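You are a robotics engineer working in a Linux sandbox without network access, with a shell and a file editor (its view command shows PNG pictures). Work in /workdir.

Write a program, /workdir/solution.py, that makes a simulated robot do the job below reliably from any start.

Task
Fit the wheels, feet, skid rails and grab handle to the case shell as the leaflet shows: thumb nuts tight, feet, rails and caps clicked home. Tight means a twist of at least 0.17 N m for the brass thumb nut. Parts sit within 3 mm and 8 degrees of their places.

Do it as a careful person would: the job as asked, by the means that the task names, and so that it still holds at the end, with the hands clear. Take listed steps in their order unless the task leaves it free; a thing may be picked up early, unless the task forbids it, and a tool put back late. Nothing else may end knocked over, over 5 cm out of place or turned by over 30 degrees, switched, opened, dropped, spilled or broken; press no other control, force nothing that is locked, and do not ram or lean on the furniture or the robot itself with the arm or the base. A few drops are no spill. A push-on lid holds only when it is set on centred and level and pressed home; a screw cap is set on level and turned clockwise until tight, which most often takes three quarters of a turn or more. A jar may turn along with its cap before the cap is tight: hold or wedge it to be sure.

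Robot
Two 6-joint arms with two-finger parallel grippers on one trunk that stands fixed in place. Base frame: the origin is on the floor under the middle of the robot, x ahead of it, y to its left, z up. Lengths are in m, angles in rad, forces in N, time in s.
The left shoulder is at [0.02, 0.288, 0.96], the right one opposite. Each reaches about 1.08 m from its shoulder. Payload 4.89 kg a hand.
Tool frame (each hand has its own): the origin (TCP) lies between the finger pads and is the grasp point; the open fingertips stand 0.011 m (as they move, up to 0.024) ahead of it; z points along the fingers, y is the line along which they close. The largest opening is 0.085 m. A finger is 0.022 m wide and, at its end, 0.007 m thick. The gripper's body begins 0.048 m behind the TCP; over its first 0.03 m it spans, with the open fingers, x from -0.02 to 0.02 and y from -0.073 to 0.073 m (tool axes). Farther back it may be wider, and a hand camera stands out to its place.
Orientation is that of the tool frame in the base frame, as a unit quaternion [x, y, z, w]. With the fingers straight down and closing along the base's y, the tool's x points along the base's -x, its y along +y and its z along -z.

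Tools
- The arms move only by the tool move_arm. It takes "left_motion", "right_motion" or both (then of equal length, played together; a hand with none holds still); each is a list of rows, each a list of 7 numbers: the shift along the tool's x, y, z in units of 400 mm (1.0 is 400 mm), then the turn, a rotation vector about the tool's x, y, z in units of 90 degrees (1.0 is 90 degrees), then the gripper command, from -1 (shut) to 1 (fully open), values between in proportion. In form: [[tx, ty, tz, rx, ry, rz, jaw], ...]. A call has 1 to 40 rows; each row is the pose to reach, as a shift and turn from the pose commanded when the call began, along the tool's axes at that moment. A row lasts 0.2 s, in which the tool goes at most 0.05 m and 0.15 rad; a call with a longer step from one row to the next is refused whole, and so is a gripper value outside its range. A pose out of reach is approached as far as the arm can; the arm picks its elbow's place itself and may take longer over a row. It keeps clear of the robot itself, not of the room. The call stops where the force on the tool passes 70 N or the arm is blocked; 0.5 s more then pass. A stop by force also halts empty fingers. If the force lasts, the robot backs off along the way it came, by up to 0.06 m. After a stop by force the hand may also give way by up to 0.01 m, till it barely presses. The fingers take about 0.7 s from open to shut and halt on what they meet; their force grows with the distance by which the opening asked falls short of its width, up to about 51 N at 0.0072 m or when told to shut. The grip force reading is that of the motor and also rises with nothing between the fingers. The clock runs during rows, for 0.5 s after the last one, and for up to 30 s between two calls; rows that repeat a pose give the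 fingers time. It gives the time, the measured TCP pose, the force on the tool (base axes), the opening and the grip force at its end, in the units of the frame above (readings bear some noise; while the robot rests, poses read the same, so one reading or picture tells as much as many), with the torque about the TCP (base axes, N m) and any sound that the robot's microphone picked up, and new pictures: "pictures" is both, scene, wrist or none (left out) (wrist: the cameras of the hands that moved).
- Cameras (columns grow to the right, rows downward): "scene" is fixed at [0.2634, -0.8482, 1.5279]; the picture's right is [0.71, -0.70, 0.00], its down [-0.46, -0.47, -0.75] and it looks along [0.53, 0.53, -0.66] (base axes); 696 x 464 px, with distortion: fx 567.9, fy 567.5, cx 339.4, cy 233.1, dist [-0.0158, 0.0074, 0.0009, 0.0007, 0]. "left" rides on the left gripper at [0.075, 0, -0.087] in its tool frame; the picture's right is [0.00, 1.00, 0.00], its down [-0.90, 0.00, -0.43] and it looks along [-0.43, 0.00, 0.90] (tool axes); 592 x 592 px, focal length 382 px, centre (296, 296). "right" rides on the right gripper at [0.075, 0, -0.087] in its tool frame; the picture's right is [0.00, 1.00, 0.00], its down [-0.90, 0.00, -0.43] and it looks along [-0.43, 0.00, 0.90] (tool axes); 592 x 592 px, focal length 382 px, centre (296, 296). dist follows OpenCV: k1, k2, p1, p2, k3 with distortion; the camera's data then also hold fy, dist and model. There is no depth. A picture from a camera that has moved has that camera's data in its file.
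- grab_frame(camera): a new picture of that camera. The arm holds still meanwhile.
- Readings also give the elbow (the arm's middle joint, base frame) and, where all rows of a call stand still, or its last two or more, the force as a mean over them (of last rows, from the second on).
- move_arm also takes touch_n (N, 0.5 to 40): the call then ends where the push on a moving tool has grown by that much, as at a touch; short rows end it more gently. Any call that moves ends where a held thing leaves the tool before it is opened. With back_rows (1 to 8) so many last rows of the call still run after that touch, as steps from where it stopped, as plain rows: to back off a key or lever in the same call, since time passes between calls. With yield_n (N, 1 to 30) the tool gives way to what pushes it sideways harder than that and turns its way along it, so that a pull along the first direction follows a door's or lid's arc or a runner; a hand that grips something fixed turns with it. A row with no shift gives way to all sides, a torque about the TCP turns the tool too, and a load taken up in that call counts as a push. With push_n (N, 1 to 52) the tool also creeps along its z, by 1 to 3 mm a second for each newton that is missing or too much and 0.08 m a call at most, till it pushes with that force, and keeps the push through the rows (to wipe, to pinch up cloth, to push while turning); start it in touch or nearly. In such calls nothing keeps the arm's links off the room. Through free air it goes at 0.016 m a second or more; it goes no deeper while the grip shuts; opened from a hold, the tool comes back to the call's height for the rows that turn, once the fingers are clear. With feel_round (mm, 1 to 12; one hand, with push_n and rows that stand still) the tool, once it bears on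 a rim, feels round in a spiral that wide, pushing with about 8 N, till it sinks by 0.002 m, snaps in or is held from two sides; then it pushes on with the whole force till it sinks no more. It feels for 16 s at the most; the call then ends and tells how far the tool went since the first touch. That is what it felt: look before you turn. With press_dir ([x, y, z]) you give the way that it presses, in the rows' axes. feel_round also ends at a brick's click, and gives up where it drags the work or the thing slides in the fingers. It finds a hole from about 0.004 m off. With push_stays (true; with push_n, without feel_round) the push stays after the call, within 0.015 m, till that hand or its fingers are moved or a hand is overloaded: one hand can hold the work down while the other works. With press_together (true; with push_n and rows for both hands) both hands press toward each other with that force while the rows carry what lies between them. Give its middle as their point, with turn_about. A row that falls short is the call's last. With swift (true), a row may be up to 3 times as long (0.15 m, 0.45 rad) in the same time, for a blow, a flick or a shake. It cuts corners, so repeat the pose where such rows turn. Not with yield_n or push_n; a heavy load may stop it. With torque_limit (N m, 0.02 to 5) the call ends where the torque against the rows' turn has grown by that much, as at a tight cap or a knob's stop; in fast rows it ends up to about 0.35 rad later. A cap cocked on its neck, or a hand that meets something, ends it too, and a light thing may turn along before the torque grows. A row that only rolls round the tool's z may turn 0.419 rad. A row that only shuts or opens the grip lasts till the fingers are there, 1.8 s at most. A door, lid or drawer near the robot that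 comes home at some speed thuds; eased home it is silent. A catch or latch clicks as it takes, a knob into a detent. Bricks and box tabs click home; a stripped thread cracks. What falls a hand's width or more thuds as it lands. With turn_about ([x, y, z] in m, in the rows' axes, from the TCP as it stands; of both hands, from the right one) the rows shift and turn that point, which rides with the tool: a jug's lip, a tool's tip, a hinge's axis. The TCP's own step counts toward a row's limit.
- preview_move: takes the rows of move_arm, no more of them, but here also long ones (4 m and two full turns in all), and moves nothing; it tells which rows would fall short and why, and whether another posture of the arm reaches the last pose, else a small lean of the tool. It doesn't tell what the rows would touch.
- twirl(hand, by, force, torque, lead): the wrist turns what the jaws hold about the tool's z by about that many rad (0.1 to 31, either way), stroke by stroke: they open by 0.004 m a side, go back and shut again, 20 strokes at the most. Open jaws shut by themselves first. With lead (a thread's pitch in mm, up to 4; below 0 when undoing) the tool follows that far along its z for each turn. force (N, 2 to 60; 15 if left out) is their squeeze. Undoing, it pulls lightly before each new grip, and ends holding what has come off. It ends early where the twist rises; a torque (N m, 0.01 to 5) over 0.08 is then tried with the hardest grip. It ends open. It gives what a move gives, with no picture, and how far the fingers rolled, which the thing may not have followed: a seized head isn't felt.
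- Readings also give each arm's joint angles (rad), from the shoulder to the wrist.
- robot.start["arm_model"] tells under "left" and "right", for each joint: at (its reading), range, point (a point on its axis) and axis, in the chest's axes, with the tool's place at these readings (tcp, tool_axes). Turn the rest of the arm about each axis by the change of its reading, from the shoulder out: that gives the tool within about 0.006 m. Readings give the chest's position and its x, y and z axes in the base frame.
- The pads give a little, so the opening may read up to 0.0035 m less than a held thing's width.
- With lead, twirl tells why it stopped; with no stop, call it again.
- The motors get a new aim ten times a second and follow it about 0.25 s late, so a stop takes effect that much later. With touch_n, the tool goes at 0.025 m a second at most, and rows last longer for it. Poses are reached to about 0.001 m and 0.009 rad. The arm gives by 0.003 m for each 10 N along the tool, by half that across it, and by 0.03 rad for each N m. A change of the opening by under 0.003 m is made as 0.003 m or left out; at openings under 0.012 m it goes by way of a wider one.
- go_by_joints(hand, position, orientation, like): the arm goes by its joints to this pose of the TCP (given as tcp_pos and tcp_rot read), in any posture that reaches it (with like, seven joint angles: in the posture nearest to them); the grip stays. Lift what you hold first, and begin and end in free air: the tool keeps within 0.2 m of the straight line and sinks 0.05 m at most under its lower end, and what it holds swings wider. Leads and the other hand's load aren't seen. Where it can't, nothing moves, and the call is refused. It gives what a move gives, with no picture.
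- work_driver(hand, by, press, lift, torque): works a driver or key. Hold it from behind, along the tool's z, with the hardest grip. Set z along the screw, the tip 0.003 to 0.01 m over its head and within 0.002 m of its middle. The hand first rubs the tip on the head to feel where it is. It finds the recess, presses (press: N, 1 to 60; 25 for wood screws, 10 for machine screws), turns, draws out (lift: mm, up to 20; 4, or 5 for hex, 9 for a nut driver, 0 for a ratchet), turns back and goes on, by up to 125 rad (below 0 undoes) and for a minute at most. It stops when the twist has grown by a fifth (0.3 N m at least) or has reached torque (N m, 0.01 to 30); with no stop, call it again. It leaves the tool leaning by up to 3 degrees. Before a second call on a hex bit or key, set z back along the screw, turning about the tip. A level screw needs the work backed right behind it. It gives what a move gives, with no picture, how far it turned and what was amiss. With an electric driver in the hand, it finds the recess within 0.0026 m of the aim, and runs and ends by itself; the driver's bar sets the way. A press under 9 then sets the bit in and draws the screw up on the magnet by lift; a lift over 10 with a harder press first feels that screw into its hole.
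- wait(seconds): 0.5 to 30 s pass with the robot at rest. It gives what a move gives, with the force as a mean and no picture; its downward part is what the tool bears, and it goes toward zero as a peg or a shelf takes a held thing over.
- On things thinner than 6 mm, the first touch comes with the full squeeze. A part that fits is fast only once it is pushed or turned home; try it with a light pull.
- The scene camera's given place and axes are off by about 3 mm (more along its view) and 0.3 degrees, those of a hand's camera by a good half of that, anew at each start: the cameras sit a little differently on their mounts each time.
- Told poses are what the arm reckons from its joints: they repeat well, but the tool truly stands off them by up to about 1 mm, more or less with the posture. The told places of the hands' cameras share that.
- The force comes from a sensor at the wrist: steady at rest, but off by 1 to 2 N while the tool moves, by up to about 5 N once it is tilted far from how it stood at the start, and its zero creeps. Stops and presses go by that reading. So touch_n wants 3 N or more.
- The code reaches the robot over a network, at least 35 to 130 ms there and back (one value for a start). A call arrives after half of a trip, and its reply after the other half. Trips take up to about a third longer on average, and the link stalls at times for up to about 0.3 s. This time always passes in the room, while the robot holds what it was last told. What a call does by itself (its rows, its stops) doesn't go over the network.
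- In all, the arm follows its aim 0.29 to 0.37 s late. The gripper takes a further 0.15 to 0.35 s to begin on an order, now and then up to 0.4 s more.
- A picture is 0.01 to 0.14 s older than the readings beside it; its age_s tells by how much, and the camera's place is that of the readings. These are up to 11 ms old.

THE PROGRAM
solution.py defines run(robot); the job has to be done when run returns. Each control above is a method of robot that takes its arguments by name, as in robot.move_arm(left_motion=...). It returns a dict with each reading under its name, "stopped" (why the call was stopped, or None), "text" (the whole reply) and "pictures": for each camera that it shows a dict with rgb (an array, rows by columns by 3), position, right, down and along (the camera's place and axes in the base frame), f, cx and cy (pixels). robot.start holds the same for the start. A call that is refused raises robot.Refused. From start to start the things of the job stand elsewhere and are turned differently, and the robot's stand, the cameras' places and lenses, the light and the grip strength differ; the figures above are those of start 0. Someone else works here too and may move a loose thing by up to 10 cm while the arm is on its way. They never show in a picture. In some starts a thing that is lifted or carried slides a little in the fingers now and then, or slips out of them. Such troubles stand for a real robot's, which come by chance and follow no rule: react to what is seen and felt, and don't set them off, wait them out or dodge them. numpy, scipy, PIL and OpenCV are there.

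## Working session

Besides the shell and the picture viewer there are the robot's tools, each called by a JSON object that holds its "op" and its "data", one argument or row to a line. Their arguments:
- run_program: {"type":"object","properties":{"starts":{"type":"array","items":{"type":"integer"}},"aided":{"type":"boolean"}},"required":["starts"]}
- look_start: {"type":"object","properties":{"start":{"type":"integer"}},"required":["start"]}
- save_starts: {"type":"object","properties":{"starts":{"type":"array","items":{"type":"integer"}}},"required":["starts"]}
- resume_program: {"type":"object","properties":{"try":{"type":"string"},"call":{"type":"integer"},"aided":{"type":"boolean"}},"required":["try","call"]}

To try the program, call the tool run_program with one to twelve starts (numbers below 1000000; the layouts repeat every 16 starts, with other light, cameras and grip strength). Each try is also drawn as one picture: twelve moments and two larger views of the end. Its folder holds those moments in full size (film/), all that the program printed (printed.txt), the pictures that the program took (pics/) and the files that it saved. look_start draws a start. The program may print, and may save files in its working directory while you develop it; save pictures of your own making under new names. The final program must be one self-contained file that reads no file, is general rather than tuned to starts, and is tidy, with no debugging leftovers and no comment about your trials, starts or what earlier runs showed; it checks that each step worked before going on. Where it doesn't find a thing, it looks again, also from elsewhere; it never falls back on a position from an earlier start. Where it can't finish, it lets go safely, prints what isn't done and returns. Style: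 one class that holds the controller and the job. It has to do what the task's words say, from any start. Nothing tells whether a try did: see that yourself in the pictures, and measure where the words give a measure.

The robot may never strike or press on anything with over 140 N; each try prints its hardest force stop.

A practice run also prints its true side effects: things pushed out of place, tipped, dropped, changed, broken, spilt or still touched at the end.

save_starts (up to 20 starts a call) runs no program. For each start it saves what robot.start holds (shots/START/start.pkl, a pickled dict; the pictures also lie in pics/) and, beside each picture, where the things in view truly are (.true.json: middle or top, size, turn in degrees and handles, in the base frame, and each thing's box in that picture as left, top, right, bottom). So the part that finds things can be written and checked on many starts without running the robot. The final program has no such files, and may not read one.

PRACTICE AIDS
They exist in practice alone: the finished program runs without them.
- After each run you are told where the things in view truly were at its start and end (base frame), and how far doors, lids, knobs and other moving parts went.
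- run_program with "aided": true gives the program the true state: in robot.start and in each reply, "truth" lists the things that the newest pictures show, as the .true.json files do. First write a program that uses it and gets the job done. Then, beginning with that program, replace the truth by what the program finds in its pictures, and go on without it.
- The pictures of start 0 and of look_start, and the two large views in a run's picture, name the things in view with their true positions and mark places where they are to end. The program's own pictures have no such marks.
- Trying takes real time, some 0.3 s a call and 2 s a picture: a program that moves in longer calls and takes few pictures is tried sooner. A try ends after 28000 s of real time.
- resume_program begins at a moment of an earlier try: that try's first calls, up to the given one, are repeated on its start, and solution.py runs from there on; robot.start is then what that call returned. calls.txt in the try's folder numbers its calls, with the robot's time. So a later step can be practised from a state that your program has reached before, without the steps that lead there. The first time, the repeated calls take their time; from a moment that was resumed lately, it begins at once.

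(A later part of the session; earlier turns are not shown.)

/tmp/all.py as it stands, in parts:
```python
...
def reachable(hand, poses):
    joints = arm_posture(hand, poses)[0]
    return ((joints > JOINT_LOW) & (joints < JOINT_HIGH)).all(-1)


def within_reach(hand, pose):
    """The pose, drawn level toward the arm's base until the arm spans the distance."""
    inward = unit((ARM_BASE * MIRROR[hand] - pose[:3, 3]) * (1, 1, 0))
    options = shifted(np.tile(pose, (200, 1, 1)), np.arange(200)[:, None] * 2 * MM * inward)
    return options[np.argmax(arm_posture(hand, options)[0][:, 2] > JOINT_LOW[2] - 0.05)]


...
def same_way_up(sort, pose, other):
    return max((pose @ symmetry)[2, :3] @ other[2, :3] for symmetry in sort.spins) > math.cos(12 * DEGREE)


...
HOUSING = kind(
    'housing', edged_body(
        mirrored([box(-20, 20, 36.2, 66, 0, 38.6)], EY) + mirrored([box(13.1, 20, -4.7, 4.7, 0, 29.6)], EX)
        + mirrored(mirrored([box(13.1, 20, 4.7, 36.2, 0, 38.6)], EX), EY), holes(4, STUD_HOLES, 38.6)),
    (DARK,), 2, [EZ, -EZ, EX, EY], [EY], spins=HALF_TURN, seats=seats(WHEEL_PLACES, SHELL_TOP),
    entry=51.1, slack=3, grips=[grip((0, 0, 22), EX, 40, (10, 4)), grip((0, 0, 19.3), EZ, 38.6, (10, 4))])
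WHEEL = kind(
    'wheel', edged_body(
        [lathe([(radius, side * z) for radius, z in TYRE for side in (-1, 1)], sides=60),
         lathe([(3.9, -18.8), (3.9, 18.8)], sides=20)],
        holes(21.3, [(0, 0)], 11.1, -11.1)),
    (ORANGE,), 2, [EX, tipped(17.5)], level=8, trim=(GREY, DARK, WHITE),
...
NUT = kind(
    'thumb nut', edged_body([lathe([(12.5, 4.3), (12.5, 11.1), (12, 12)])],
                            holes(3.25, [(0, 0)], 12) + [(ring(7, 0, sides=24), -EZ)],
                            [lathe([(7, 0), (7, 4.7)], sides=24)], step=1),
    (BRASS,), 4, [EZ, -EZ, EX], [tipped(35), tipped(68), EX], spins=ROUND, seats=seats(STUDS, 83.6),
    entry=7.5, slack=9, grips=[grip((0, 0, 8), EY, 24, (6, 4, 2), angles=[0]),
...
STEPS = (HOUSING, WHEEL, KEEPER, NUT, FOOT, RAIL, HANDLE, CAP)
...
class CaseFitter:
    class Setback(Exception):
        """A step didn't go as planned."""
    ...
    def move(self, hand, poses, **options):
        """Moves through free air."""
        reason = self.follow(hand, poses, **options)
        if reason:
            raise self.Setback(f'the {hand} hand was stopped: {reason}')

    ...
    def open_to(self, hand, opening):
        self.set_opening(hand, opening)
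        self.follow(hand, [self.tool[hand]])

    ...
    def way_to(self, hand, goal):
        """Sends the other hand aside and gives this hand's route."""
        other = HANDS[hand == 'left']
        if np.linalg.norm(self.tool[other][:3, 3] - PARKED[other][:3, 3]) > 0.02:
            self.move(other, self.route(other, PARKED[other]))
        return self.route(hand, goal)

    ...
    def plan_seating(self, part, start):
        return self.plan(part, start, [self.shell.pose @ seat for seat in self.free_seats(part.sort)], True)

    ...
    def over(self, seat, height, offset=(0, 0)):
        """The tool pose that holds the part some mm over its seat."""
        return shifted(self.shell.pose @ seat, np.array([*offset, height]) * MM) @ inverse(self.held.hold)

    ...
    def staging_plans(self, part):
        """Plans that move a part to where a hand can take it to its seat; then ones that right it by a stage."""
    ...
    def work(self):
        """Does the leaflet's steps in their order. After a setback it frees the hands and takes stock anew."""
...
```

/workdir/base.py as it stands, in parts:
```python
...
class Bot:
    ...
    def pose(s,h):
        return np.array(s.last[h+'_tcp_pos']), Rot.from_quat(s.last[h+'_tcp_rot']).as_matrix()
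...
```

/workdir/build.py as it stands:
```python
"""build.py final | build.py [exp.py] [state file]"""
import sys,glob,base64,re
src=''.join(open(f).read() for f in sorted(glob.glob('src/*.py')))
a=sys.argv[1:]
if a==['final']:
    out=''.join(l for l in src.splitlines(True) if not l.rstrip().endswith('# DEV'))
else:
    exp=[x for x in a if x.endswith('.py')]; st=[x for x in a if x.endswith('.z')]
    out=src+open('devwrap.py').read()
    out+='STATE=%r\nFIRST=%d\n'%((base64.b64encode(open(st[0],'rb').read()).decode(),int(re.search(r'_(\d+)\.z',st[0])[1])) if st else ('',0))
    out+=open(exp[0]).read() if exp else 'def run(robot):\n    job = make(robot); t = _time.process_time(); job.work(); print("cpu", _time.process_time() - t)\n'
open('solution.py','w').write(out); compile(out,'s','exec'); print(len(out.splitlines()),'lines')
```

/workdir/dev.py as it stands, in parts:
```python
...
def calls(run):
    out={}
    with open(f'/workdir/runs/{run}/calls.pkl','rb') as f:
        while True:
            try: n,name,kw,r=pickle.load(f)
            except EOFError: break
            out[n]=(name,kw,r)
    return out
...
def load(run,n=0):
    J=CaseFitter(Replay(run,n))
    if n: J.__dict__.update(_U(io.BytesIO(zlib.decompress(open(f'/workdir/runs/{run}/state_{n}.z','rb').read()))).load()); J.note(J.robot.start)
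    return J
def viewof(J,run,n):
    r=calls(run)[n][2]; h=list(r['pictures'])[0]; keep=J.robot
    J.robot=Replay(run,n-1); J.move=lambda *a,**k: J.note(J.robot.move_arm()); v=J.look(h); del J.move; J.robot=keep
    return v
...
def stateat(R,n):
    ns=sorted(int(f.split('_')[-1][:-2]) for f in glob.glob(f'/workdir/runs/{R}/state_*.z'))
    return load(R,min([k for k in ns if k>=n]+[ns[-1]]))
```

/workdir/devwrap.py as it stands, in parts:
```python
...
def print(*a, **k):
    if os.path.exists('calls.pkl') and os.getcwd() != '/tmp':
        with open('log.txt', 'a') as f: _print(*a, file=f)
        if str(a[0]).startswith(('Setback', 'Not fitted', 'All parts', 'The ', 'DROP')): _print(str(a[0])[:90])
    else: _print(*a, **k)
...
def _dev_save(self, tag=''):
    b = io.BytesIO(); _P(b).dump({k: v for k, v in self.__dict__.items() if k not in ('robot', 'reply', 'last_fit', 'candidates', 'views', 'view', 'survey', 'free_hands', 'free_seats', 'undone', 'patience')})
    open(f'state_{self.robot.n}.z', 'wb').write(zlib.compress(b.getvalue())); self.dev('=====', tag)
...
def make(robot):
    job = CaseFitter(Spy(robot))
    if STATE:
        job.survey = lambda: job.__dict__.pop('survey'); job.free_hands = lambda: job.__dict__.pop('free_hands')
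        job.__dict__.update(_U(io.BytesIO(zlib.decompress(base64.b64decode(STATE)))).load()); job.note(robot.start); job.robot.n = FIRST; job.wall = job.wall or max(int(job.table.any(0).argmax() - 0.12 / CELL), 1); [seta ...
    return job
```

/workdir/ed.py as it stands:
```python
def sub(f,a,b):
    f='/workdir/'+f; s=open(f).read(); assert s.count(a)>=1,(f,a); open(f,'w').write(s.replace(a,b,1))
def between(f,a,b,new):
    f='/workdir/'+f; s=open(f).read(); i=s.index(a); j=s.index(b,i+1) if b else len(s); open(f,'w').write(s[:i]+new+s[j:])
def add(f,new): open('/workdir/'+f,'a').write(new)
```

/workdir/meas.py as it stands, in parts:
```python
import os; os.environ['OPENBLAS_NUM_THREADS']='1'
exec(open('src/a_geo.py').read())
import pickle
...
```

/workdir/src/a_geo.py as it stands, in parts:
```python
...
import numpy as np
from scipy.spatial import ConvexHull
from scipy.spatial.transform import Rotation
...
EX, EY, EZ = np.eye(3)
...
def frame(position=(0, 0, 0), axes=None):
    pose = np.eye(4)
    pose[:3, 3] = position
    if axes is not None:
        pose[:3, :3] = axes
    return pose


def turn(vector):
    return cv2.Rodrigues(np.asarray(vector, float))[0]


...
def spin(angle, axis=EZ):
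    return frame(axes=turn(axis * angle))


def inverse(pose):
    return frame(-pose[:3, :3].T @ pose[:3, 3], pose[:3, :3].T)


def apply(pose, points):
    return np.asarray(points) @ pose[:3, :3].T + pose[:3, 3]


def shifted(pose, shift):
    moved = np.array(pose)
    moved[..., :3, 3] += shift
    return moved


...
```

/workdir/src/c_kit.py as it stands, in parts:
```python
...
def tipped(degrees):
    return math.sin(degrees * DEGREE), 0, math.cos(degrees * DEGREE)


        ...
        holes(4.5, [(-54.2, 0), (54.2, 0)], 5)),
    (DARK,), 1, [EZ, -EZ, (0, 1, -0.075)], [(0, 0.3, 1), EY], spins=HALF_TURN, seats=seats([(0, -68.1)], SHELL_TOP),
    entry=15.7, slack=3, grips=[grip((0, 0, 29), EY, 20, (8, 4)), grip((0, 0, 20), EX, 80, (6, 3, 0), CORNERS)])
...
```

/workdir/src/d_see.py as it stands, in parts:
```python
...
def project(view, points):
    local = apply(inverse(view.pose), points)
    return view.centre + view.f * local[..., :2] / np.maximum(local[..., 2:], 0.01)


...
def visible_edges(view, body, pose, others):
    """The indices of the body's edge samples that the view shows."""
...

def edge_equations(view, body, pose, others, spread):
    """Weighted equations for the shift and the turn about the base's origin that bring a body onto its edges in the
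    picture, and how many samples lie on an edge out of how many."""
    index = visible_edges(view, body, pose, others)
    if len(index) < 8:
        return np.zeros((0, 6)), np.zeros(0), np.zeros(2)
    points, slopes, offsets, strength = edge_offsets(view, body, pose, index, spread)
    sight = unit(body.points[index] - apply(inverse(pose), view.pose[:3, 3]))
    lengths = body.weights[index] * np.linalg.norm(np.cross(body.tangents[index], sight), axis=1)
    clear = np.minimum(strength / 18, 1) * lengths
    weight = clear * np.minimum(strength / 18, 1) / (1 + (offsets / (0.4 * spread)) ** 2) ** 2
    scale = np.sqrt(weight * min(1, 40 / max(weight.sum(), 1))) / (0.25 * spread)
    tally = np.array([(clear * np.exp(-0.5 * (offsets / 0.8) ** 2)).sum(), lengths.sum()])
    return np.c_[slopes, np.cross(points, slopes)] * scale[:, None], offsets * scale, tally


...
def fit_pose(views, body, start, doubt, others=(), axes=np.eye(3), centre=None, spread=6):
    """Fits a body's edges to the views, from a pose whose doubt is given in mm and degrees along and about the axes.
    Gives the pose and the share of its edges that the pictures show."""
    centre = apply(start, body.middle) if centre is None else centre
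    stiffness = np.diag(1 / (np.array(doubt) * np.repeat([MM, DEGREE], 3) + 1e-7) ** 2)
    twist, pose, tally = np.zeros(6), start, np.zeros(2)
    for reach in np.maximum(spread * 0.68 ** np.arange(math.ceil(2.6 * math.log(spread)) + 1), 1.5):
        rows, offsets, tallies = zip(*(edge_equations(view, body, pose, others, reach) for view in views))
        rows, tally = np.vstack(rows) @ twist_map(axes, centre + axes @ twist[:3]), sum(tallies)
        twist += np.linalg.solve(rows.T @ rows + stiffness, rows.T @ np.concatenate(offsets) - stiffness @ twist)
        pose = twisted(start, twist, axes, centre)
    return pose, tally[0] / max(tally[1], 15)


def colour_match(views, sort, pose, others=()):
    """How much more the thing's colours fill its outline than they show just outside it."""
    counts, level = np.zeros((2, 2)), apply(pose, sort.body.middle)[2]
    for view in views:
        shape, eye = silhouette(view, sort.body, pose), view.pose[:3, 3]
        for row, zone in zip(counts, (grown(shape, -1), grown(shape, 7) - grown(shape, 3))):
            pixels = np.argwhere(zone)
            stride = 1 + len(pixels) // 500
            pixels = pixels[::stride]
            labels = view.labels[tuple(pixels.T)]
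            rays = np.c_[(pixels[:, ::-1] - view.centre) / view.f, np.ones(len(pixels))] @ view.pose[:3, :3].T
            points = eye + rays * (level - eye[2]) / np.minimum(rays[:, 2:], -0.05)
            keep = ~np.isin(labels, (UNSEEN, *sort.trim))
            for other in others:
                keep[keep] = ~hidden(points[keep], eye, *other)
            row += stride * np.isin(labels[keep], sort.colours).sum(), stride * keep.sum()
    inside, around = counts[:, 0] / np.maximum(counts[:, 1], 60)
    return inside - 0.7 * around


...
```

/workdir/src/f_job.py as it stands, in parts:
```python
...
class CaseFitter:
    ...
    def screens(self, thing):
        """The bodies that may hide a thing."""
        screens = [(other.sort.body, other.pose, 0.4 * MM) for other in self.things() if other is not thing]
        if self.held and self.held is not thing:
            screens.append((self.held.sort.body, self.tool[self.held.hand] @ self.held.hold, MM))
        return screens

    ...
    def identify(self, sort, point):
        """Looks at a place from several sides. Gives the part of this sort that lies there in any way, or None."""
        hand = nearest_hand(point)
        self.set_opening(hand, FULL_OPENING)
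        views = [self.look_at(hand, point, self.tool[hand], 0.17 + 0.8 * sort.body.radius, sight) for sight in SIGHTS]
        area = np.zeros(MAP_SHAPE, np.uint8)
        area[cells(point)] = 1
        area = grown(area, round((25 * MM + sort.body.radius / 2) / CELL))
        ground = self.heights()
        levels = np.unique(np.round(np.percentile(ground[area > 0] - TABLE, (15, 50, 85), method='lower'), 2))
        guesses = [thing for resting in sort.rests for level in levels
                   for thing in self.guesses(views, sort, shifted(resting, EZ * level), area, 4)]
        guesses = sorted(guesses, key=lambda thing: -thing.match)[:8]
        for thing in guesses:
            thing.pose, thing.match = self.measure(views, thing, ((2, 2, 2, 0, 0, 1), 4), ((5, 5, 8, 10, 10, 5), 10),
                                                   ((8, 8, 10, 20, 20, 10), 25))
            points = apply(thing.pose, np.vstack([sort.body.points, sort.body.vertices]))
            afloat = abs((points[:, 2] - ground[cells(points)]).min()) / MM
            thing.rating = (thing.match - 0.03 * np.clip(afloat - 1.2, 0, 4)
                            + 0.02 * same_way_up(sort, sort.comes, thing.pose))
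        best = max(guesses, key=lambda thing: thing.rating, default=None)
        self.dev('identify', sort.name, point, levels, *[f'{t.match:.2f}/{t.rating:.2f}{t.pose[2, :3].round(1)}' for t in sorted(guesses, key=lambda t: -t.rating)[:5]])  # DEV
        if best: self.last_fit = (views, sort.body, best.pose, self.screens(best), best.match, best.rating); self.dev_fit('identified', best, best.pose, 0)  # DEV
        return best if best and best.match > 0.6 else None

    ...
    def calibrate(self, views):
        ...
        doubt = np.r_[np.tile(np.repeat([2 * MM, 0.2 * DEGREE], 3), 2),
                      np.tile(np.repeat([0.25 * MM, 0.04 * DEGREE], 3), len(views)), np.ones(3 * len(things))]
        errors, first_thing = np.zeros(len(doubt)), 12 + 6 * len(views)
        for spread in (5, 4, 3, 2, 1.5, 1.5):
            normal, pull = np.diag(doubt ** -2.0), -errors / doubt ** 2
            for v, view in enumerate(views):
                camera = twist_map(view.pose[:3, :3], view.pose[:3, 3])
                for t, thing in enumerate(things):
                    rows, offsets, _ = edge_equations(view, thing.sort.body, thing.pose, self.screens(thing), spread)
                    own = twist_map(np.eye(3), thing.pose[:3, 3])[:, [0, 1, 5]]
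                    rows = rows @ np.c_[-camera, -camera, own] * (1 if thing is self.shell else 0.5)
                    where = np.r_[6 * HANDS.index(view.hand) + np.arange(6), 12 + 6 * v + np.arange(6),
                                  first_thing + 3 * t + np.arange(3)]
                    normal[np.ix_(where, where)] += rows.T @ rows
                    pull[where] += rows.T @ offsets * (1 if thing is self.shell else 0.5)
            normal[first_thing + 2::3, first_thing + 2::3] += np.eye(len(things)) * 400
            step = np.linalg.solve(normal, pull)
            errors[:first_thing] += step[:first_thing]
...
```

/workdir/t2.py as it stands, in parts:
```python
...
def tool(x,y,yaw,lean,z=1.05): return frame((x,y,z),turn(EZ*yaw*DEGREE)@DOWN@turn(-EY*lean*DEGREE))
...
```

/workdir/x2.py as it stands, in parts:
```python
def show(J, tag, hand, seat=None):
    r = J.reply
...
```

```bash
cd /workdir && cat > t.py <<'E'
from ed import *
sub('src/a_geo.py',"import ConvexHull","import ConvexHull, KDTree")
f='src/d_see.py'
sub(f,'''def edge_equations(view, body, pose, others, spread):
    """Weighted equations for the shift and the turn about the base's origin that bring a body onto its edges in the
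    picture, and how many samples lie on an edge out of how many."""
    index = visible_edges(view, body, pose, others)
    if len(index) < 8:
''','''def edge_equations(view, body, pose, index, spread):
    """Weighted equations for the shift and the turn about the base's origin that bring some edge samples onto the
    edges in the picture, and how many of them lie on an edge out of how many."""
    if len(index) < 4:
''')
sub(f,"zip(*(edge_equations(view, body, pose, others, reach) for view in views))","zip(*(edge_equations(view, body, pose, visible_edges(view, body, pose, others), reach)\n                                       for view in views))")
sub(f,"def colour_match",'''def telling_edges(views, body, pose, rival, others):
    """Of the edges that a body has in this pose but not in a rival one, the share that the pictures show."""
    tally = np.array([1.5, 5])
    for view in views:
        index = visible_edges(view, body, pose, others)
        theirs = project(view, apply(rival, body.points[visible_edges(view, body, rival, others)]))
        gaps = KDTree(theirs).query(project(view, apply(pose, body.points[index])))[0]
        tally += edge_equations(view, body, pose, index[gaps > 2.5], 1.5)[2]
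    return tally[0] / tally[1]


def colour_match''')
f='src/f_job.py'
sub(f,"                    rows, offsets, _ = edge_equations(view, thing.sort.body, thing.pose, self.screens(thing), spread)\n","                    index = visible_edges(view, thing.sort.body, thing.pose, self.screens(thing))\n                    rows, offsets, _ = edge_equations(view, thing.sort.body, thing.pose, index, spread)\n")
sub(f,"""        best = max(guesses, key=lambda thing: thing.rating, default=None)
""","""        best, *rivals = sorted(guesses, key=lambda thing: -thing.rating) or [None]
        for rival in rivals:
            if rival.rating > best.rating - 0.1 and not same_way_up(sort, rival.pose, best.pose):
                holds, gains = (thing.rating + 0.25 * telling_edges(views, sort.body, thing.pose, other.pose, self.screens(thing))
                                for thing, other in ((best, rival), (rival, best)))
                self.dev('  duel', best.pose[2, :3].round(1), (holds - best.rating) * 4, rival.pose[2, :3].round(1), (gains - rival.rating) * 4)  # DEV
                best = rival if gains > holds else best
""")
E
python t.py && cat > t.py <<'E'
from dev import *
def ident(R,state,ns,sort,point):
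    J=load(R,state); J.loose=[p for p in J.loose if np.linalg.norm((apply(p.pose,p.sort.body.middle)-point)[:2])>0.02]
    vs=[viewof(J,R,n) for n in ns]; it=iter(vs); J.look_at=lambda *a:next(it)
    t=time.process_time(); J.identify(sort,np.array(point)); print(time.process_time()-t)
ident('022_start33',16,(13,15,16),HOUSING,(0.8,0.17,0.76))
ident('022_start34',138,(136,137,138),NUT,(0.874,-0.5,0.75))
ident('022_start39',25,[n for n in range(13,17) if calls('022_start39')[n][2]['pictures']],HOUSING,(0.797,0.254,0.76))
print(sorted(int(f.split('_')[-1][:-2]) for f in glob.glob('/workdir/runs/022_start32/state_*.z')))
J=stateat('022_start32',60); J.fitted=[]; J.loose=[p for p in J.loose if p.sort is not WHEEL]
for sort in STEPS:
    for r in sort.rests:
        part=Record(sort=sort,pose=shifted(spin(0.5)@r,(0.72,0.4,0)))
        J.loose=[p for p in J.loose if np.linalg.norm(p.pose[:2,3]-(0.72,0.4))>0.15]
        t=time.process_time(); s=J.plan_seating(part,part.pose)
        p=None if np.isfinite(s.cost) else next((p for p in J.staging_plans(part) if np.isfinite(p.cost)),None)
        tilt=lambda T:round(math.degrees(math.acos(min(-T[2,2],1))))
        print(sort.name,r[2,:3].round(1),'seat',round(s.cost,2),(p.hand,round(p.cost,2),p.target[2,:3].round(1),tilt(p.take),tilt(p.target@inverse(p.start)@p.take),p.width) if p else None,round(time.process_time()-t,1),flush=True)
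E
python t.py
```

```text
[16 0s]   duel [-0. -0.  1.] 0.63 [ 0.  0. -1.] 0.111
[16 0s] identify housing [0.8  0.17 0.76] [0.] 0.82/0.84[-0. -0.  1.] 0.79/0.79[ 0.  0. -1.] 0.69/0.68[1. 0. 0.] 0.69/0.68[ 1. -0. -0.] 0.51/0.39[1. 0. 0.]
[16 0s] identified housing e0.82 c0.84 [0. 0. 0.] [0. 0. 0.] 
7.337786591
[138 0s]   duel [-0.  0. -1.] 0.393 [-0.  0.  1.] 0.145
[138 0s] identify thumb nut [ 0.87 -0.5   0.75] [0.] 0.80/0.80[-0.  0. -1.] 0.79/0.72[-0.  0.  1.] 0.49/0.49[ 1.  0. -0.] 0.48/0.46[ 1. -0. -0.] 0.33/0.21[ 1.   0.1 -0.2]
[138 0s] identified thumb nut e0.80 c0.80 [0. 0. 0.] [0. 0. 0.] 
2.379129355
[25 0s]   duel [-0.  0.  1.] 0.533 [ 0.  0. -1.] 0.084
[25 0s]   duel [-0.  0.  1.] 0.701 [ 1. -0. -0.] 0.099
[25 0s] identify housing [0.8  0.25 0.76] [0.] 0.78/0.80[-0.  0.  1.] 0.77/0.77[ 0.  0. -1.] 0.72/0.70[ 1. -0. -0.] 0.71/0.70[1. 0. 0.] 0.20/0.21[ 0. -0.  1.]
[25 0s] identified housing e0.78 c0.80 [0. 0. 0.] [0. 0. 0.] 
3.274906036999999
[12, 28, 43, 86, 101, 115, 130, 182, 233, 284, 332, 358, 384, 407, 430, 462, 478, 512, 554]
housing [0. 0. 1.] seat 0.02 None 0.2
housing [-0.  0. -1.] seat inf ('left', np.float64(2.84), array([ 0., -1.,  0.]), 40, 50, 0.04) 0.8
housing [1. 0. 0.] seat inf ('left', np.float64(2.84), array([0., 1., 0.]), 50, 40, 0.0386) 0.7
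housing [0. 1. 0.] seat 3.01 None 0.0
wheel [1. 0. 0.] seat 0.02 None 0.2
wheel [0.3 0.  1. ] seat inf ('left', np.float64(1.91), array([1., 0., 0.]), 37, 35, 0.064) 0.9
keeper [0. 0. 1.] seat 0.32 None 0.0
thumb nut [0. 0. 1.] seat 0.0 None 0.1
thumb nut [-0.  0. -1.] seat inf ('left', np.float64(4.9), array([-0.9, -0. ,  0.4]), 60, 52, 0.024) 3.3
thumb nut [1. 0. 0.] seat inf ('right', np.float64(3.1), array([0., 0., 1.]), 45, 45, 0.024) 0.4
foot [ 1.   0.  -0.1] seat 3.38 None 0.1
foot [0. 0. 1.] seat 0.0 None 0.1
foot [-0.  0. -1.] seat inf ('left', np.float64(2.64), array([ 1. ,  0. , -0.1]), 40, 47, 0.0275) 0.7
rail [0. 0. 1.] seat 0.07 None 0.1
rail [-0.  0. -1.] seat inf ('left', np.float64(3.14), array([0., 1., 0.]), 35, 55, 0.016) 1.0
rail [1. 0. 0.] seat inf ('left', np.float64(3.11), array([ 0., -1.,  0.]), 40, 50, 0.0157) 1.0
rail [0. 1. 0.] seat 3.26 None 0.1
handle [0. 0. 1.] seat 0.02 None 0.1
handle [-0.  0. -1.] seat inf None 3.3
handle [ 0.   1.  -0.1] seat inf ('left', np.float64(3.42), array([0., 0., 1.]), 39, 55, 0.08) 0.6
cap [0. 0. 1.] seat 0.1 None 0.1
cap [-0.  0. -1.] seat inf ('left', np.float64(3.23), array([1., 0., 0.]), 40, 50, 0.018000000000000002) 2.6
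cap [1. 0. 0.] seat inf ('right', np.float64(3.53), array([0., 0., 1.]), 50, 40, 0.018000000000000002) 0.4
```

```bash
cd /workdir && python - <<'E'
from ed import *
sub('src/c_kit.py',"[(0, 0.3, 1), EY], spins","[(0, 0.3, 1), EY, tipped(70)], spins")
E
cat > x6.py <<'E'
def run(robot):
    J = make(robot); J.patience = 24
    rng = np.random.default_rng(int(robot.start['left_tcp_pos'][0] * 1e4))
    todo = {s.name for s in STEPS if rng.random() < 0.55}
    real = J.insert
    def insert(seat):
        part = J.held
        if part.sort.name not in todo: return real(seat)
        todo.discard(part.sort.name)
        hand = part.hand
        way = J.way_to(hand, within_reach(hand, J.over(seat, part.sort.entry + 40)))
        way = way[:max(3, int(len(way) * rng.uniform(0.1, 1.0)))]
        J.move(hand, way)
        if rng.random() < 0.5:
            goal = J.tool[hand] @ frame(axes=turn(np.r_[rng.uniform(-0.4, 0.4), rng.uniform(-0.5, 0.5), 0]))
            if reachable(hand, goal): J.move(hand, [goal])
        print('DROP', part.sort.name, (J.tool[hand] @ part.hold)[:3, 3])
        J.open_to(hand, part.width + 0.02)
        raise J.Setback('dropped on purpose')
    J.insert = insert
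    tries = {}
    undone, survey = J.undone, J.survey
    def counting():
        sort = next((s for s in STEPS if J.undone(s)), None); tries[sort.name] = tries.get(sort.name, 0) + 1; survey()
    J.survey = counting
    J.undone = lambda sort: 0 if tries.get(sort.name, 0) > 4 else undone(sort)
    J.work()
    print('The skipped:', [k for k, v in tries.items() if v > 4])
E
sed -i "s/'free_seats', 'undone', 'patience')/'free_seats', 'undone', 'patience', 'insert')/" devwrap.py
sed -i "s/_print(str(a\[0\])\[:90\])/_print(' '.join(map(str, a))[:70])/" devwrap.py
python build.py x6.py
```

```text
1791 lines
```

{"op": "run_program", "data": {
  "starts": [33,36,37,39,41,42,45,47],
  "aided": true
}}

```text
start 33: the program ran to its end; ended at 1686 s after 414 calls; force stops 0; side effects: none; picture: runs/023_start33/film.png
truly, at the start (base frame, m): teal case shell middle [0.827, -0.063, 0.785], turned 86.0 degrees; black wheel housing middle [0.799, 0.168, 0.759], turned 93.0 degrees; orange case wheel middle [0.968, -0.313, 0.78], turned 166.0 degrees; grey axle keeper middle [0.954, 0.268, 0.759], turned -90.0 degrees; black wheel housing middle [0.771, 0.267, 0.759], turned -98.0 degrees; orange case wheel middle [0.946, -0.401, 0.78], turned 166.0 degrees; grey axle keeper middle [0.954, 0.178, 0.759], turned -90.0 degrees; black grab handle middle [0.725, -0.356, 0.757], turned -82.0 degrees; black case foot middle [0.827, -0.287, 0.754], turned -162.0 degrees; grey skid rail middle [1.019, 0.386, 0.748], turned 72.0 degrees; red handle cap middle [0.961, -0.514, 0.747], turned -10.0 degrees; black case foot middle [0.844, -0.361, 0.754], turned 142.0 degrees; grey skid rail middle [0.844, 0.442, 0.748], turned 97.0 degrees; red handle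 cap middle [0.826, -0.42, 0.747], turned -164.0 degrees; brass thumb nut middle [1.096, -0.429, 0.746], turned 162.0 degrees; brass thumb nut middle [0.869, -0.445, 0.746], turned -91.0 degrees
truly, at the end (base frame, m): teal case shell middle [0.777, -0.065, 0.785], turned 92.0 degrees; black wheel housing middle [0.756, -0.201, 0.799], turned -87.0 degrees; orange case wheel middle [0.744, 0.069, 0.814], turned -178.0 degrees; grey axle keeper middle [0.949, 0.27, 0.759], turned -90.0 degrees; black wheel housing middle [0.744, 0.069, 0.799], turned -88.0 degrees; orange case wheel middle [0.757, -0.201, 0.814], turned -177.0 degrees; grey axle keeper middle [0.954, 0.178, 0.759], turned -90.0 degrees; black grab handle middle [0.725, -0.356, 0.757], turned -82.0 degrees; black case foot middle [0.827, -0.287, 0.754], turned -162.0 degrees; grey skid rail middle [1.019, 0.386, 0.748], turned 72.0 degrees; red handle cap middle [0.961, -0.514, 0.747], turned -10.0 degrees; black case foot middle [0.844, -0.361, 0.754], turned 142.0 degrees; grey skid rail middle [0.844, 0.442, 0.748], turned 97.0 degrees; red handle cap middle [0.826, -0.42, 0.747], turned -164.0 degrees; brass thumb nut middle [1.096, -0.429, 0.746], turned 162.0 degrees; brass thumb nut middle [0.869, -0.445, 0.746], turned -91.0 degrees
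Setback: the fingers met something beside the housing
DROP keeper [0.95 0.27 0.87]
Setback: dropped on purpose
Setback: no place to look from
Setback: no place to look from
Setback: no place to look from
Setback: no place to look from
Setback: no place to look from
Setback: no place to look from
Setback: no place to look from
Setback: no place to look from
Setback: no place to look from
Setback: no place to look from
Setback: no place to look from
Setback: no place to look from
Setback: no place to look from
Setback: no place to look from
Setback: no place to look from
Setback: no place to look from
Setback: no place to look from
Setback: no place to look from
Setback: no place to look from
Setback: no place to look from
Setback: no place to look from
Setback: no place to look from
Not fitted: 1 x handle, 2 x cap
The skipped: ['keeper', 'thumb nut', 'foot', 'rail']

start 36: the program ran to its end; ended at 3801 s after 1132 calls; force stops 0; side effects: none; picture: runs/023_start36/film.png
truly, at the start (base frame, m): teal case shell middle [0.85, -0.046, 0.785], turned -84.0 degrees; black wheel housing middle [0.674, -0.049, 0.759], turned 0.0 degrees; orange case wheel middle [0.943, -0.309, 0.78], turned -174.0 degrees; grey axle keeper middle [0.91, 0.285, 0.759], turned -90.0 degrees; black wheel housing middle [1.002, 0.37, 0.759], turned 86.0 degrees; orange case wheel middle [0.952, -0.398, 0.78], turned -174.0 degrees; grey axle keeper middle [0.91, 0.195, 0.759], turned -90.0 degrees; black grab handle middle [0.743, -0.544, 0.757], turned 58.0 degrees; black case foot middle [0.834, -0.479, 0.754], turned -115.0 degrees; grey skid rail middle [0.739, 0.312, 0.748], turned -69.0 degrees; red handle cap middle [1.002, -0.233, 0.747], turned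 -98.0 degrees; black case foot middle [1.04, -0.416, 0.754], turned 85.0 degrees; grey skid rail middle [0.776, 0.421, 0.748], turned -98.0 degrees; red handle cap middle [0.691, -0.353, 0.747], turned -83.0 degrees; brass thumb nut middle [0.703, -0.149, 0.746], turned -174.0 degrees; brass thumb nut middle [0.75, -0.406, 0.746], turned 106.0 degrees
truly, at the end (base frame, m): teal case shell middle [0.744, -0.068, 0.785], turned -79.0 degrees; black wheel housing middle [0.723, -0.446, 0.759], turned 15.0 degrees; orange case wheel middle [0.802, -0.193, 0.812], turned -168.0 degrees; grey axle keeper middle [0.745, 0.07, 0.821], turned -79.0 degrees; black wheel housing middle [0.745, 0.07, 0.799], turned 101.0 degrees; orange case wheel middle [0.745, 0.07, 0.814], turned -169.0 degrees; grey axle keeper middle [0.743, 0.191, 0.742], turned -90.0 degrees; black grab handle middle [0.677, -0.081, 0.797], turned 101.0 degrees; black case foot middle [0.679, 0.367, 0.754], turned 57.0 degrees; grey skid rail middle [0.758, 0.008, 0.788], turned -79.0 degrees; red handle cap middle [0.688, -0.134, 0.794], turned -14.0 degrees; black case foot middle [0.695, 0.511, 0.754], turned -130.0 degrees; grey skid rail middle [0.785, -0.133, 0.788], turned 101.0 degrees; red handle cap middle [0.667, -0.028, 0.794], turned 88.0 degrees; brass thumb nut middle [0.746, -0.205, 0.83], turned -175.0 degrees; brass thumb nut middle [0.848, -0.185, 0.83], turned 110.0 degrees
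DROP housing [ 0.67 -0.06  0.82]
Setback: dropped on purpose
Setback: the right hand was stopped: stopped in row 5 (right hand): th
Setback: no way to bring the housing to its seat
Setback: no way to bring the housing to its seat
Setback: no way to bring the keeper to its seat
Setback: no way to bring the keeper to its seat
Setback: no way to bring the keeper to its seat
Setback: no way to bring the keeper to its seat
Setback: no way to bring the keeper to its seat
Setback: the right hand was stopped: stopped in row 8 (right hand): th
Setback: the shell is not where it was
Setback: the shell is not where it was
Setback: the shell is not where it was
Setback: the shell is not where it was
DROP handle [ 0.68 -0.08  0.86]
Setback: dropped on purpose
Setback: the handle is not where it was
Setback: the handle is not where it was
Setback: the handle is not where it was
DROP cap [ 0.84 -0.4   0.85]
Setback: dropped on purpose
All parts are fitted.
The skipped: ['housing', 'keeper', 'foot']

start 37: the program ran to its end; ended at 3084 s after 750 calls; force stops 0; side effects: none; picture: runs/023_start37/film.png
truly, at the start (base frame, m): teal case shell middle [0.825, -0.05, 0.785], turned -90.0 degrees; black wheel housing middle [0.715, 0.219, 0.759], turned -133.0 degrees; orange case wheel middle [0.929, -0.302, 0.78], turned 163.0 degrees; grey axle keeper middle [0.926, 0.277, 0.759], turned -97.0 degrees; black wheel housing middle [0.711, 0.463, 0.759], turned -23.0 degrees; orange case wheel middle [0.902, -0.388, 0.78], turned 163.0 degrees; grey axle keeper middle [0.916, 0.188, 0.759], turned -97.0 degrees; black grab handle middle [0.85, -0.509, 0.757], turned -41.0 degrees; black case foot middle [0.694, -0.366, 0.754], turned 12.0 degrees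; grey skid rail middle [0.759, 0.331, 0.748], turned -86.0 degrees; red handle cap middle [0.662, -0.258, 0.747], turned 106.0 degrees; black case foot middle [0.788, -0.357, 0.754], turned 77.0 degrees; grey skid rail middle [0.961, 0.395, 0.748], turned -65.0 degrees; red handle cap middle [0.735, -0.421, 0.747], turned -148.0 degrees; brass thumb nut middle [0.686, -0.094, 0.746], turned -44.0 degrees; brass thumb nut middle [1.034, -0.294, 0.746], turned 128.0 degrees
truly, at the end (base frame, m): teal case shell middle [0.729, -0.069, 0.785], turned -89.0 degrees; black wheel housing middle [0.8, 0.166, 0.768], turned -115.0 degrees; orange case wheel middle [0.756, 0.066, 0.814], turned -179.0 degrees; grey axle keeper middle [0.926, 0.277, 0.759], turned -97.0 degrees; black wheel housing middle [0.755, 0.066, 0.799], turned -89.0 degrees; orange case wheel middle [0.76, -0.204, 0.811], turned -178.0 degrees; grey axle keeper middle [0.895, 0.173, 0.759], turned -124.0 degrees; black grab handle middle [0.85, -0.509, 0.757], turned -41.0 degrees; black case foot middle [0.694, -0.366, 0.754], turned 12.0 degrees; grey skid rail middle [0.759, 0.331, 0.748], turned -86.0 degrees; red handle cap middle [0.777, -0.592, 0.747], turned 78.0 degrees; black case foot middle [0.788, -0.357, 0.754], turned 77.0 degrees; grey skid rail middle [0.961, 0.395, 0.748], turned -65.0 degrees; red handle cap middle [0.735, -0.421, 0.747], turned -148.0 degrees; brass thumb nut middle [0.712, -0.512, 0.746], turned 22.0 degrees; brass thumb nut middle [1.034, -0.294, 0.746], turned 128.0 degrees
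DROP housing [0.79 0.16 0.88]
Setback: dropped on purpose
Setback: the fingers met something beside the housing
Setback: no housing is to be seen
Setback: no housing is to be seen
Setback: the right hand was stopped: stopped in row 8 (right hand): th
Setback: the wheel is not at its seat
DROP keeper [0.9  0.16 0.87]
Setback: dropped on purpose
Setback: no place to look from
Setback: no place to look from
Setback: no place to look from
Setback: no place to look from
Setback: no place to look from
Setback: no place to look from
Setback: no place to look from
Setback: no place to look from
Setback: no place to look from
Setback: no place to look from
Setback: no place to look from
Setback: no place to look from
Setback: no place to look from
Setback: no place to look from
Setback: no place to look from
Setback: no place to look from
Setback: no place to look from
Not fitted: 2 x rail, 1 x handle, 2 x cap
The skipped: ['housing', 'keeper', 'thumb nut', 'foot']

start 39: the program ran to its end; ended at 2176 s after 522 calls; force stops 0; side effects: none; picture: runs/023_start39/film.png
truly, at the start (base frame, m): teal case shell middle [0.797, -0.094, 0.785], turned 173.0 degrees; black wheel housing middle [0.701, 0.138, 0.759], turned 63.0 degrees; orange case wheel middle [0.933, -0.395, 0.78], turned -157.0 degrees; grey axle keeper middle [0.996, 0.219, 0.759], turned -106.0 degrees; black wheel housing middle [0.797, 0.254, 0.759], turned 122.0 degrees; orange case wheel middle [0.969, -0.478, 0.78], turned -157.0 degrees; grey axle keeper middle [0.971, 0.133, 0.759], turned -106.0 degrees; black grab handle middle [0.648, -0.332, 0.757], turned 103.0 degrees; black case foot middle [0.827, -0.453, 0.754], turned -3.0 degrees; grey skid rail middle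 [0.88, 0.438, 0.748], turned -142.0 degrees; red handle cap middle [0.984, -0.284, 0.747], turned 76.0 degrees; black case foot middle [0.866, -0.278, 0.754], turned 116.0 degrees; grey skid rail middle [0.68, 0.34, 0.748], turned -6.0 degrees; red handle cap middle [0.732, -0.478, 0.747], turned 82.0 degrees; brass thumb nut middle [1.024, -0.097, 0.746], turned 42.0 degrees; brass thumb nut middle [0.679, -0.493, 0.746], turned -139.0 degrees
truly, at the end (base frame, m): teal case shell middle [0.742, 0.009, 0.785], turned 100.0 degrees; black wheel housing middle [0.691, 0.137, 0.799], turned -81.0 degrees; orange case wheel middle [0.933, -0.395, 0.78], turned -157.0 degrees; grey axle keeper middle [0.996, 0.219, 0.759], turned -106.0 degrees; black wheel housing middle [0.734, 0.291, 0.76], turned -143.0 degrees; orange case wheel middle [0.969, -0.478, 0.78], turned -157.0 degrees; grey axle keeper middle [0.971, 0.133, 0.759], turned -106.0 degrees; black grab handle middle [0.707, -0.33, 0.757], turned 101.0 degrees; black case foot middle [0.827, -0.453, 0.754], turned -3.0 degrees; grey skid rail middle [0.88, 0.438, 0.748], turned -142.0 degrees; red handle cap middle [0.984, -0.284, 0.747], turned 76.0 degrees; black case foot middle [0.866, -0.278, 0.754], turned 116.0 degrees; grey skid rail middle [0.667, 0.34, 0.748], turned -4.0 degrees; red handle cap middle [0.732, -0.478, 0.747], turned 82.0 degrees; brass thumb nut middle [1.024, -0.097, 0.746], turned 42.0 degrees; brass thumb nut middle [0.679, -0.493, 0.746], turned -139.0 degrees
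DROP housing [ 0.68 -0.05  0.87]
Setback: dropped on purpose
Setback: the right hand was stopped: stopped in row 10 (right hand): t
Setback: the left hand was stopped: stopped in row 6 (left hand): the 
Setback: no place to look from
Setback: no place to look from
Setback: no place to look from
Setback: no place to look from
Setback: no place to look from
Setback: no place to look from
Setback: no place to look from
Setback: no place to look from
Setback: no place to look from
Setback: no place to look from
Setback: no place to look from
Setback: no place to look from
Setback: no place to look from
Setback: no place to look from
Setback: no place to look from
Setback: no place to look from
Setback: no place to look from
Setback: no place to look from
Setback: no place to look from
Setback: no place to look from
Setback: no place to look from
Not fitted: 2 x foot, 2 x rail, 1 x handle, 2 x cap
The skipped: ['housing', 'wheel', 'keeper', 'thumb nut']

start 41: the program ran to its end; ended at 2113 s after 526 calls; force stops 0; side effects: none; picture: runs/023_start41/film.png
truly, at the start (base frame, m): teal case shell middle [0.899, 0.003, 0.785], turned 90.0 degrees; black wheel housing middle [0.654, 0.118, 0.759], turned 9.0 degrees; orange case wheel middle [0.928, -0.239, 0.78], turned -171.0 degrees; grey axle keeper middle [0.939, 0.333, 0.759], turned -87.0 degrees; black wheel housing middle [0.714, 0.31, 0.759], turned 84.0 degrees; orange case wheel middle [0.942, -0.328, 0.78], turned -171.0 degrees; grey axle keeper middle [0.943, 0.243, 0.759], turned -87.0 degrees; black grab handle middle [0.793, -0.325, 0.757], turned 41.0 degrees; black case foot middle [0.625, -0.135, 0.754], turned 61.0 degrees; grey skid rail middle [0.736, 0.196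, 0.748], turned 164.0 degrees; red handle cap middle [0.755, -0.508, 0.747], turned 137.0 degrees; black case foot middle [0.876, -0.446, 0.754], turned -152.0 degrees; grey skid rail middle [0.893, 0.493, 0.748], turned 147.0 degrees; red handle cap middle [1.028, -0.201, 0.747], turned 141.0 degrees; brass thumb nut middle [0.67, -0.035, 0.746], turned -84.0 degrees; brass thumb nut middle [0.737, -0.19, 0.746], turned -159.0 degrees
truly, at the end (base frame, m): 
DROP housing [0.71 0.3  0.87]
Setback: dropped on purpose
Setback: the housing is not where it was set down
Setback: no place to look from
Setback: no place to look from
DROP wheel [ 0.96 -0.33  0.88]
Setback: dropped on purpose
Setback: the wheel is not at its seat
DROP keeper [0.75 0.17 0.87]
Setback: dropped on purpose
Setback: no place to look from
Setback: no place to look from
Setback: no place to look from
Setback: no place to look from
Setback: no place to look from
Setback: no place to look from
Setback: no place to look from
Setback: no place to look from
Setback: no place to look from
Setback: no place to look from
Setback: no place to look from
Setback: no place to look from
Setback: no place to look from
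Setback: no place to look from
Setback: no place to look from
Setback: no place to look from
Setback: no place to look from
Not fitted: 2 x rail, 1 x handle, 2 x cap
The skipped: ['housing', 'keeper', 'thumb nut', 'foot']

start 42: the program ran to its end; ended at 1605 s after 374 calls; force stops 0; side effects: none; picture: runs/023_start42/film.png
truly, at the start (base frame, m): teal case shell middle [0.866, -0.056, 0.785], turned 94.0 degrees; black wheel housing middle [0.758, 0.187, 0.759], turned -83.0 degrees; orange case wheel middle [0.937, -0.336, 0.78], turned -157.0 degrees; grey axle keeper middle [0.955, 0.313, 0.759], turned -93.0 degrees; black wheel housing middle [0.765, 0.265, 0.759], turned -88.0 degrees; orange case wheel middle [0.972, -0.419, 0.78], turned -157.0 degrees; grey axle keeper middle [0.95, 0.223, 0.759], turned -93.0 degrees; black grab handle middle [0.707, -0.31, 0.757], turned -167.0 degrees; black case foot middle [0.832, -0.332, 0.754], turned 122.0 degrees; grey skid rail middle [0.695, 0.314, 0.748], turned -92.0 degrees; red handle cap middle [0.924, -0.544, 0.747], turned -8.0 degrees; black case foot middle [1.014, -0.207, 0.754], turned -92.0 degrees; grey skid rail middle [0.75, 0.371, 0.748], turned -93.0 degrees; red handle cap middle [0.811, -0.546, 0.747], turned -92.0 degrees; brass thumb nut middle [0.684, -0.226, 0.746], turned 63.0 degrees; brass thumb nut middle [0.807, -0.491, 0.746], turned -3.0 degrees
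truly, at the end (base frame, m): teal case shell middle [0.866, -0.056, 0.785], turned 94.0 degrees; black wheel housing middle [0.777, 0.25, 0.759], turned -85.0 degrees; orange case wheel middle [0.937, -0.336, 0.78], turned -157.0 degrees; grey axle keeper middle [0.955, 0.313, 0.759], turned -93.0 degrees; black wheel housing middle [0.829, 0.077, 0.799], turned -85.0 degrees; orange case wheel middle [0.972, -0.419, 0.78], turned -157.0 degrees; grey axle keeper middle [0.95, 0.223, 0.759], turned -93.0 degrees; black grab handle middle [0.707, -0.31, 0.757], turned -167.0 degrees; black case foot middle [0.832, -0.332, 0.754], turned 122.0 degrees; grey skid rail middle [0.695, 0.314, 0.748], turned -92.0 degrees; red handle cap middle [0.924, -0.544, 0.747], turned -8.0 degrees; black case foot middle [1.014, -0.207, 0.754], turned -92.0 degrees; grey skid rail middle [0.75, 0.371, 0.748], turned -93.0 degrees; red handle cap middle [0.811, -0.546, 0.747], turned -92.0 degrees; brass thumb nut middle [0.684, -0.226, 0.746], turned 63.0 degrees; brass thumb nut middle [0.807, -0.491, 0.746], turned -3.0 degrees
DROP housing [0.83 0.11 0.87]
Setback: dropped on purpose
Setback: the fingers missed the housing
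Setback: no place to look from
Setback: no place to look from
Setback: no place to look from
Setback: no place to look from
Setback: no place to look from
Setback: no place to look from
Setback: no place to look from
Setback: no place to look from
Setback: no place to look from
Setback: no place to look from
Setback: no place to look from
Setback: no place to look from
Setback: no place to look from
Setback: no place to look from
Setback: no place to look from
Setback: no place to look from
Setback: no place to look from
Setback: no place to look from
Setback: no place to look from
Setback: no place to look from
Setback: no place to look from
Setback: no place to look from
Not fitted: 2 x foot, 2 x rail, 1 x handle, 2 x cap
The skipped: ['housing', 'wheel', 'keeper', 'thumb nut']

start 45: the program ran to its end; ended at 1963 s after 436 calls; force stops 0; side effects: none; picture: runs/023_start45/film.png
truly, at the start (base frame, m): teal case shell middle [0.866, -0.052, 0.785], turned -93.0 degrees; black wheel housing middle [0.792, 0.167, 0.759], turned -84.0 degrees; orange case wheel middle [0.994, -0.316, 0.78], turned 174.0 degrees; grey axle keeper middle [1.013, 0.287, 0.759], turned -84.0 degrees; black wheel housing middle [0.815, 0.247, 0.759], turned -83.0 degrees; orange case wheel middle [0.984, -0.406, 0.78], turned 174.0 degrees; grey axle keeper middle [1.023, 0.197, 0.759], turned -84.0 degrees; black grab handle middle [0.705, -0.374, 0.757], turned 100.0 degrees; black case foot middle [0.702, -0.167, 0.754], turned 32.0 degrees; grey skid rail middle [0.745, 0.4, 0.748], turned -87.0 degrees; red handle cap middle [0.807, -0.53, 0.747], turned 175.0 degrees; black case foot middle [1.076, -0.13, 0.754], turned 83.0 degrees; grey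 skid rail middle [0.813, 0.314, 0.748], turned -94.0 degrees; red handle cap middle [0.761, -0.504, 0.747], turned 53.0 degrees; brass thumb nut middle [0.717, 0.027, 0.746], turned -167.0 degrees; brass thumb nut middle [0.846, -0.41, 0.746], turned 44.0 degrees
truly, at the end (base frame, m): teal case shell middle [0.866, -0.052, 0.785], turned -93.0 degrees; black wheel housing middle [0.792, 0.167, 0.759], turned -84.0 degrees; orange case wheel middle [0.994, -0.316, 0.78], turned 174.0 degrees; grey axle keeper middle [1.013, 0.287, 0.759], turned -84.0 degrees; black wheel housing middle [0.897, 0.15, 0.783], turned -81.0 degrees; orange case wheel middle [0.984, -0.406, 0.78], turned 174.0 degrees; grey axle keeper middle [1.023, 0.197, 0.759], turned -84.0 degrees; black grab handle middle [0.705, -0.374, 0.757], turned 100.0 degrees; black case foot middle [0.702, -0.167, 0.754], turned 32.0 degrees; grey skid rail middle [0.745, 0.4, 0.748], turned -87.0 degrees; red handle cap middle [0.807, -0.53, 0.747], turned 175.0 degrees; black case foot middle [1.076, -0.13, 0.754], turned 83.0 degrees; grey skid rail middle [0.813, 0.314, 0.748], turned -94.0 degrees; red handle cap middle [0.761, -0.504, 0.747], turned 53.0 degrees; brass thumb nut middle [0.717, 0.027, 0.746], turned -167.0 degrees; brass thumb nut middle [0.846, -0.41, 0.746], turned 44.0 degrees
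DROP housing [0.89 0.16 0.88]
Setback: dropped on purpose
Setback: no place to look from
Setback: no place to look from
Setback: no place to look from
Setback: no place to look from
Setback: no place to look from
Setback: no place to look from
Setback: no place to look from
Setback: no place to look from
Setback: no place to look from
Setback: no place to look from
Setback: no place to look from
Setback: no place to look from
Setback: no place to look from
Setback: no place to look from
Setback: no place to look from
Setback: no place to look from
Setback: no place to look from
Setback: no place to look from
Setback: no place to look from
Setback: no place to look from
Setback: no place to look from
Setback: no place to look from
Setback: no place to look from
Not fitted: 2 x foot, 2 x rail, 1 x handle, 2 x cap
The skipped: ['housing', 'wheel', 'keeper', 'thumb nut']

start 47: the program ran to its end; ended at 2205 s after 542 calls; force stops 0; side effects: none; picture: runs/023_start47/film.png
truly, at the start (base frame, m): teal case shell middle [0.813, -0.04, 0.785], turned 180.0 degrees; black wheel housing middle [0.719, 0.122, 0.759], turned 84.0 degrees; orange case wheel middle [1.048, -0.286, 0.78], turned 167.0 degrees; grey axle keeper middle [0.941, 0.289, 0.759], turned -87.0 degrees; black wheel housing middle [0.93, 0.434, 0.759], turned -131.0 degrees; orange case wheel middle [1.027, -0.374, 0.78], turned 167.0 degrees; grey axle keeper middle [0.945, 0.199, 0.759], turned -87.0 degrees; black grab handle middle [0.683, -0.34, 0.757], turned -91.0 degrees; black case foot middle [0.933, -0.438, 0.754], turned 75.0 degrees; grey skid rail middle [0.699, 0.294, 0.748], turned 77.0 degrees; red handle cap middle [0.76, -0.204, 0.747], turned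 164.0 degrees; black case foot middle [0.832, -0.212, 0.754], turned -120.0 degrees; grey skid rail middle [0.748, 0.416, 0.748], turned -13.0 degrees; red handle cap middle [0.747, -0.33, 0.747], turned 140.0 degrees; brass thumb nut middle [0.95, -0.193, 0.746], turned 105.0 degrees; brass thumb nut middle [0.656, -0.219, 0.746], turned -105.0 degrees
truly, at the end (base frame, m): teal case shell middle [0.731, 0.051, 0.785], turned 112.0 degrees; black wheel housing middle [0.719, 0.154, 0.8], turned -3.0 degrees; orange case wheel middle [0.757, -0.085, 0.814], turned 23.0 degrees; grey axle keeper middle [0.826, -0.005, 0.786], turned -76.0 degrees; black wheel housing middle [0.757, -0.085, 0.799], turned -68.0 degrees; orange case wheel middle [0.653, 0.165, 0.812], turned 23.0 degrees; grey axle keeper middle [0.945, 0.199, 0.759], turned -87.0 degrees; black grab handle middle [0.683, -0.34, 0.757], turned -91.0 degrees; black case foot middle [0.933, -0.438, 0.754], turned 75.0 degrees; grey skid rail middle [0.664, 0.287, 0.748], turned 90.0 degrees; red handle cap middle [0.84, -0.352, 0.747], turned 152.0 degrees; black case foot middle [0.832, -0.212, 0.754], turned -120.0 degrees; grey skid rail middle [0.748, 0.416, 0.748], turned -13.0 degrees; red handle cap middle [0.747, -0.33, 0.747], turned 140.0 degrees; brass thumb nut middle [0.951, -0.195, 0.746], turned 106.0 degrees; brass thumb nut middle [0.64, -0.3, 0.746], turned -108.0 degrees
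DROP housing [ 0.69 -0.02  0.87]
Setback: dropped on purpose
Setback: the fingers missed the thumb nut
Setback: no way to bring the housing to its seat
Setback: no way to bring the housing to its seat
DROP wheel [ 1.04 -0.37  0.86]
Setback: dropped on purpose
DROP keeper [ 0.82 -0.    0.87]
Setback: dropped on purpose
Setback: no place to look from
Setback: no place to look from
Setback: no place to look from
Setback: no place to look from
Setback: no place to look from
Setback: no place to look from
Setback: no place to look from
Setback: no place to look from
Setback: no place to look from
Setback: no place to look from
Setback: no place to look from
Setback: no place to look from
Setback: no place to look from
Setback: no place to look from
Setback: no place to look from
Setback: no place to look from
Setback: no place to look from
Setback: no place to look from
Not fitted: 2 x rail, 1 x handle, 2 x cap
The skipped: ['housing', 'keeper', 'thumb nut', 'foot']
```

```bash
cd /workdir; ls runs | tail -8; df -h . | tail -1
```

```text
023_start33
023_start36
023_start37
023_start39
023_start41
023_start42
023_start45
023_start47
/dev/vda        252G  3.5G   78G   5% /
```

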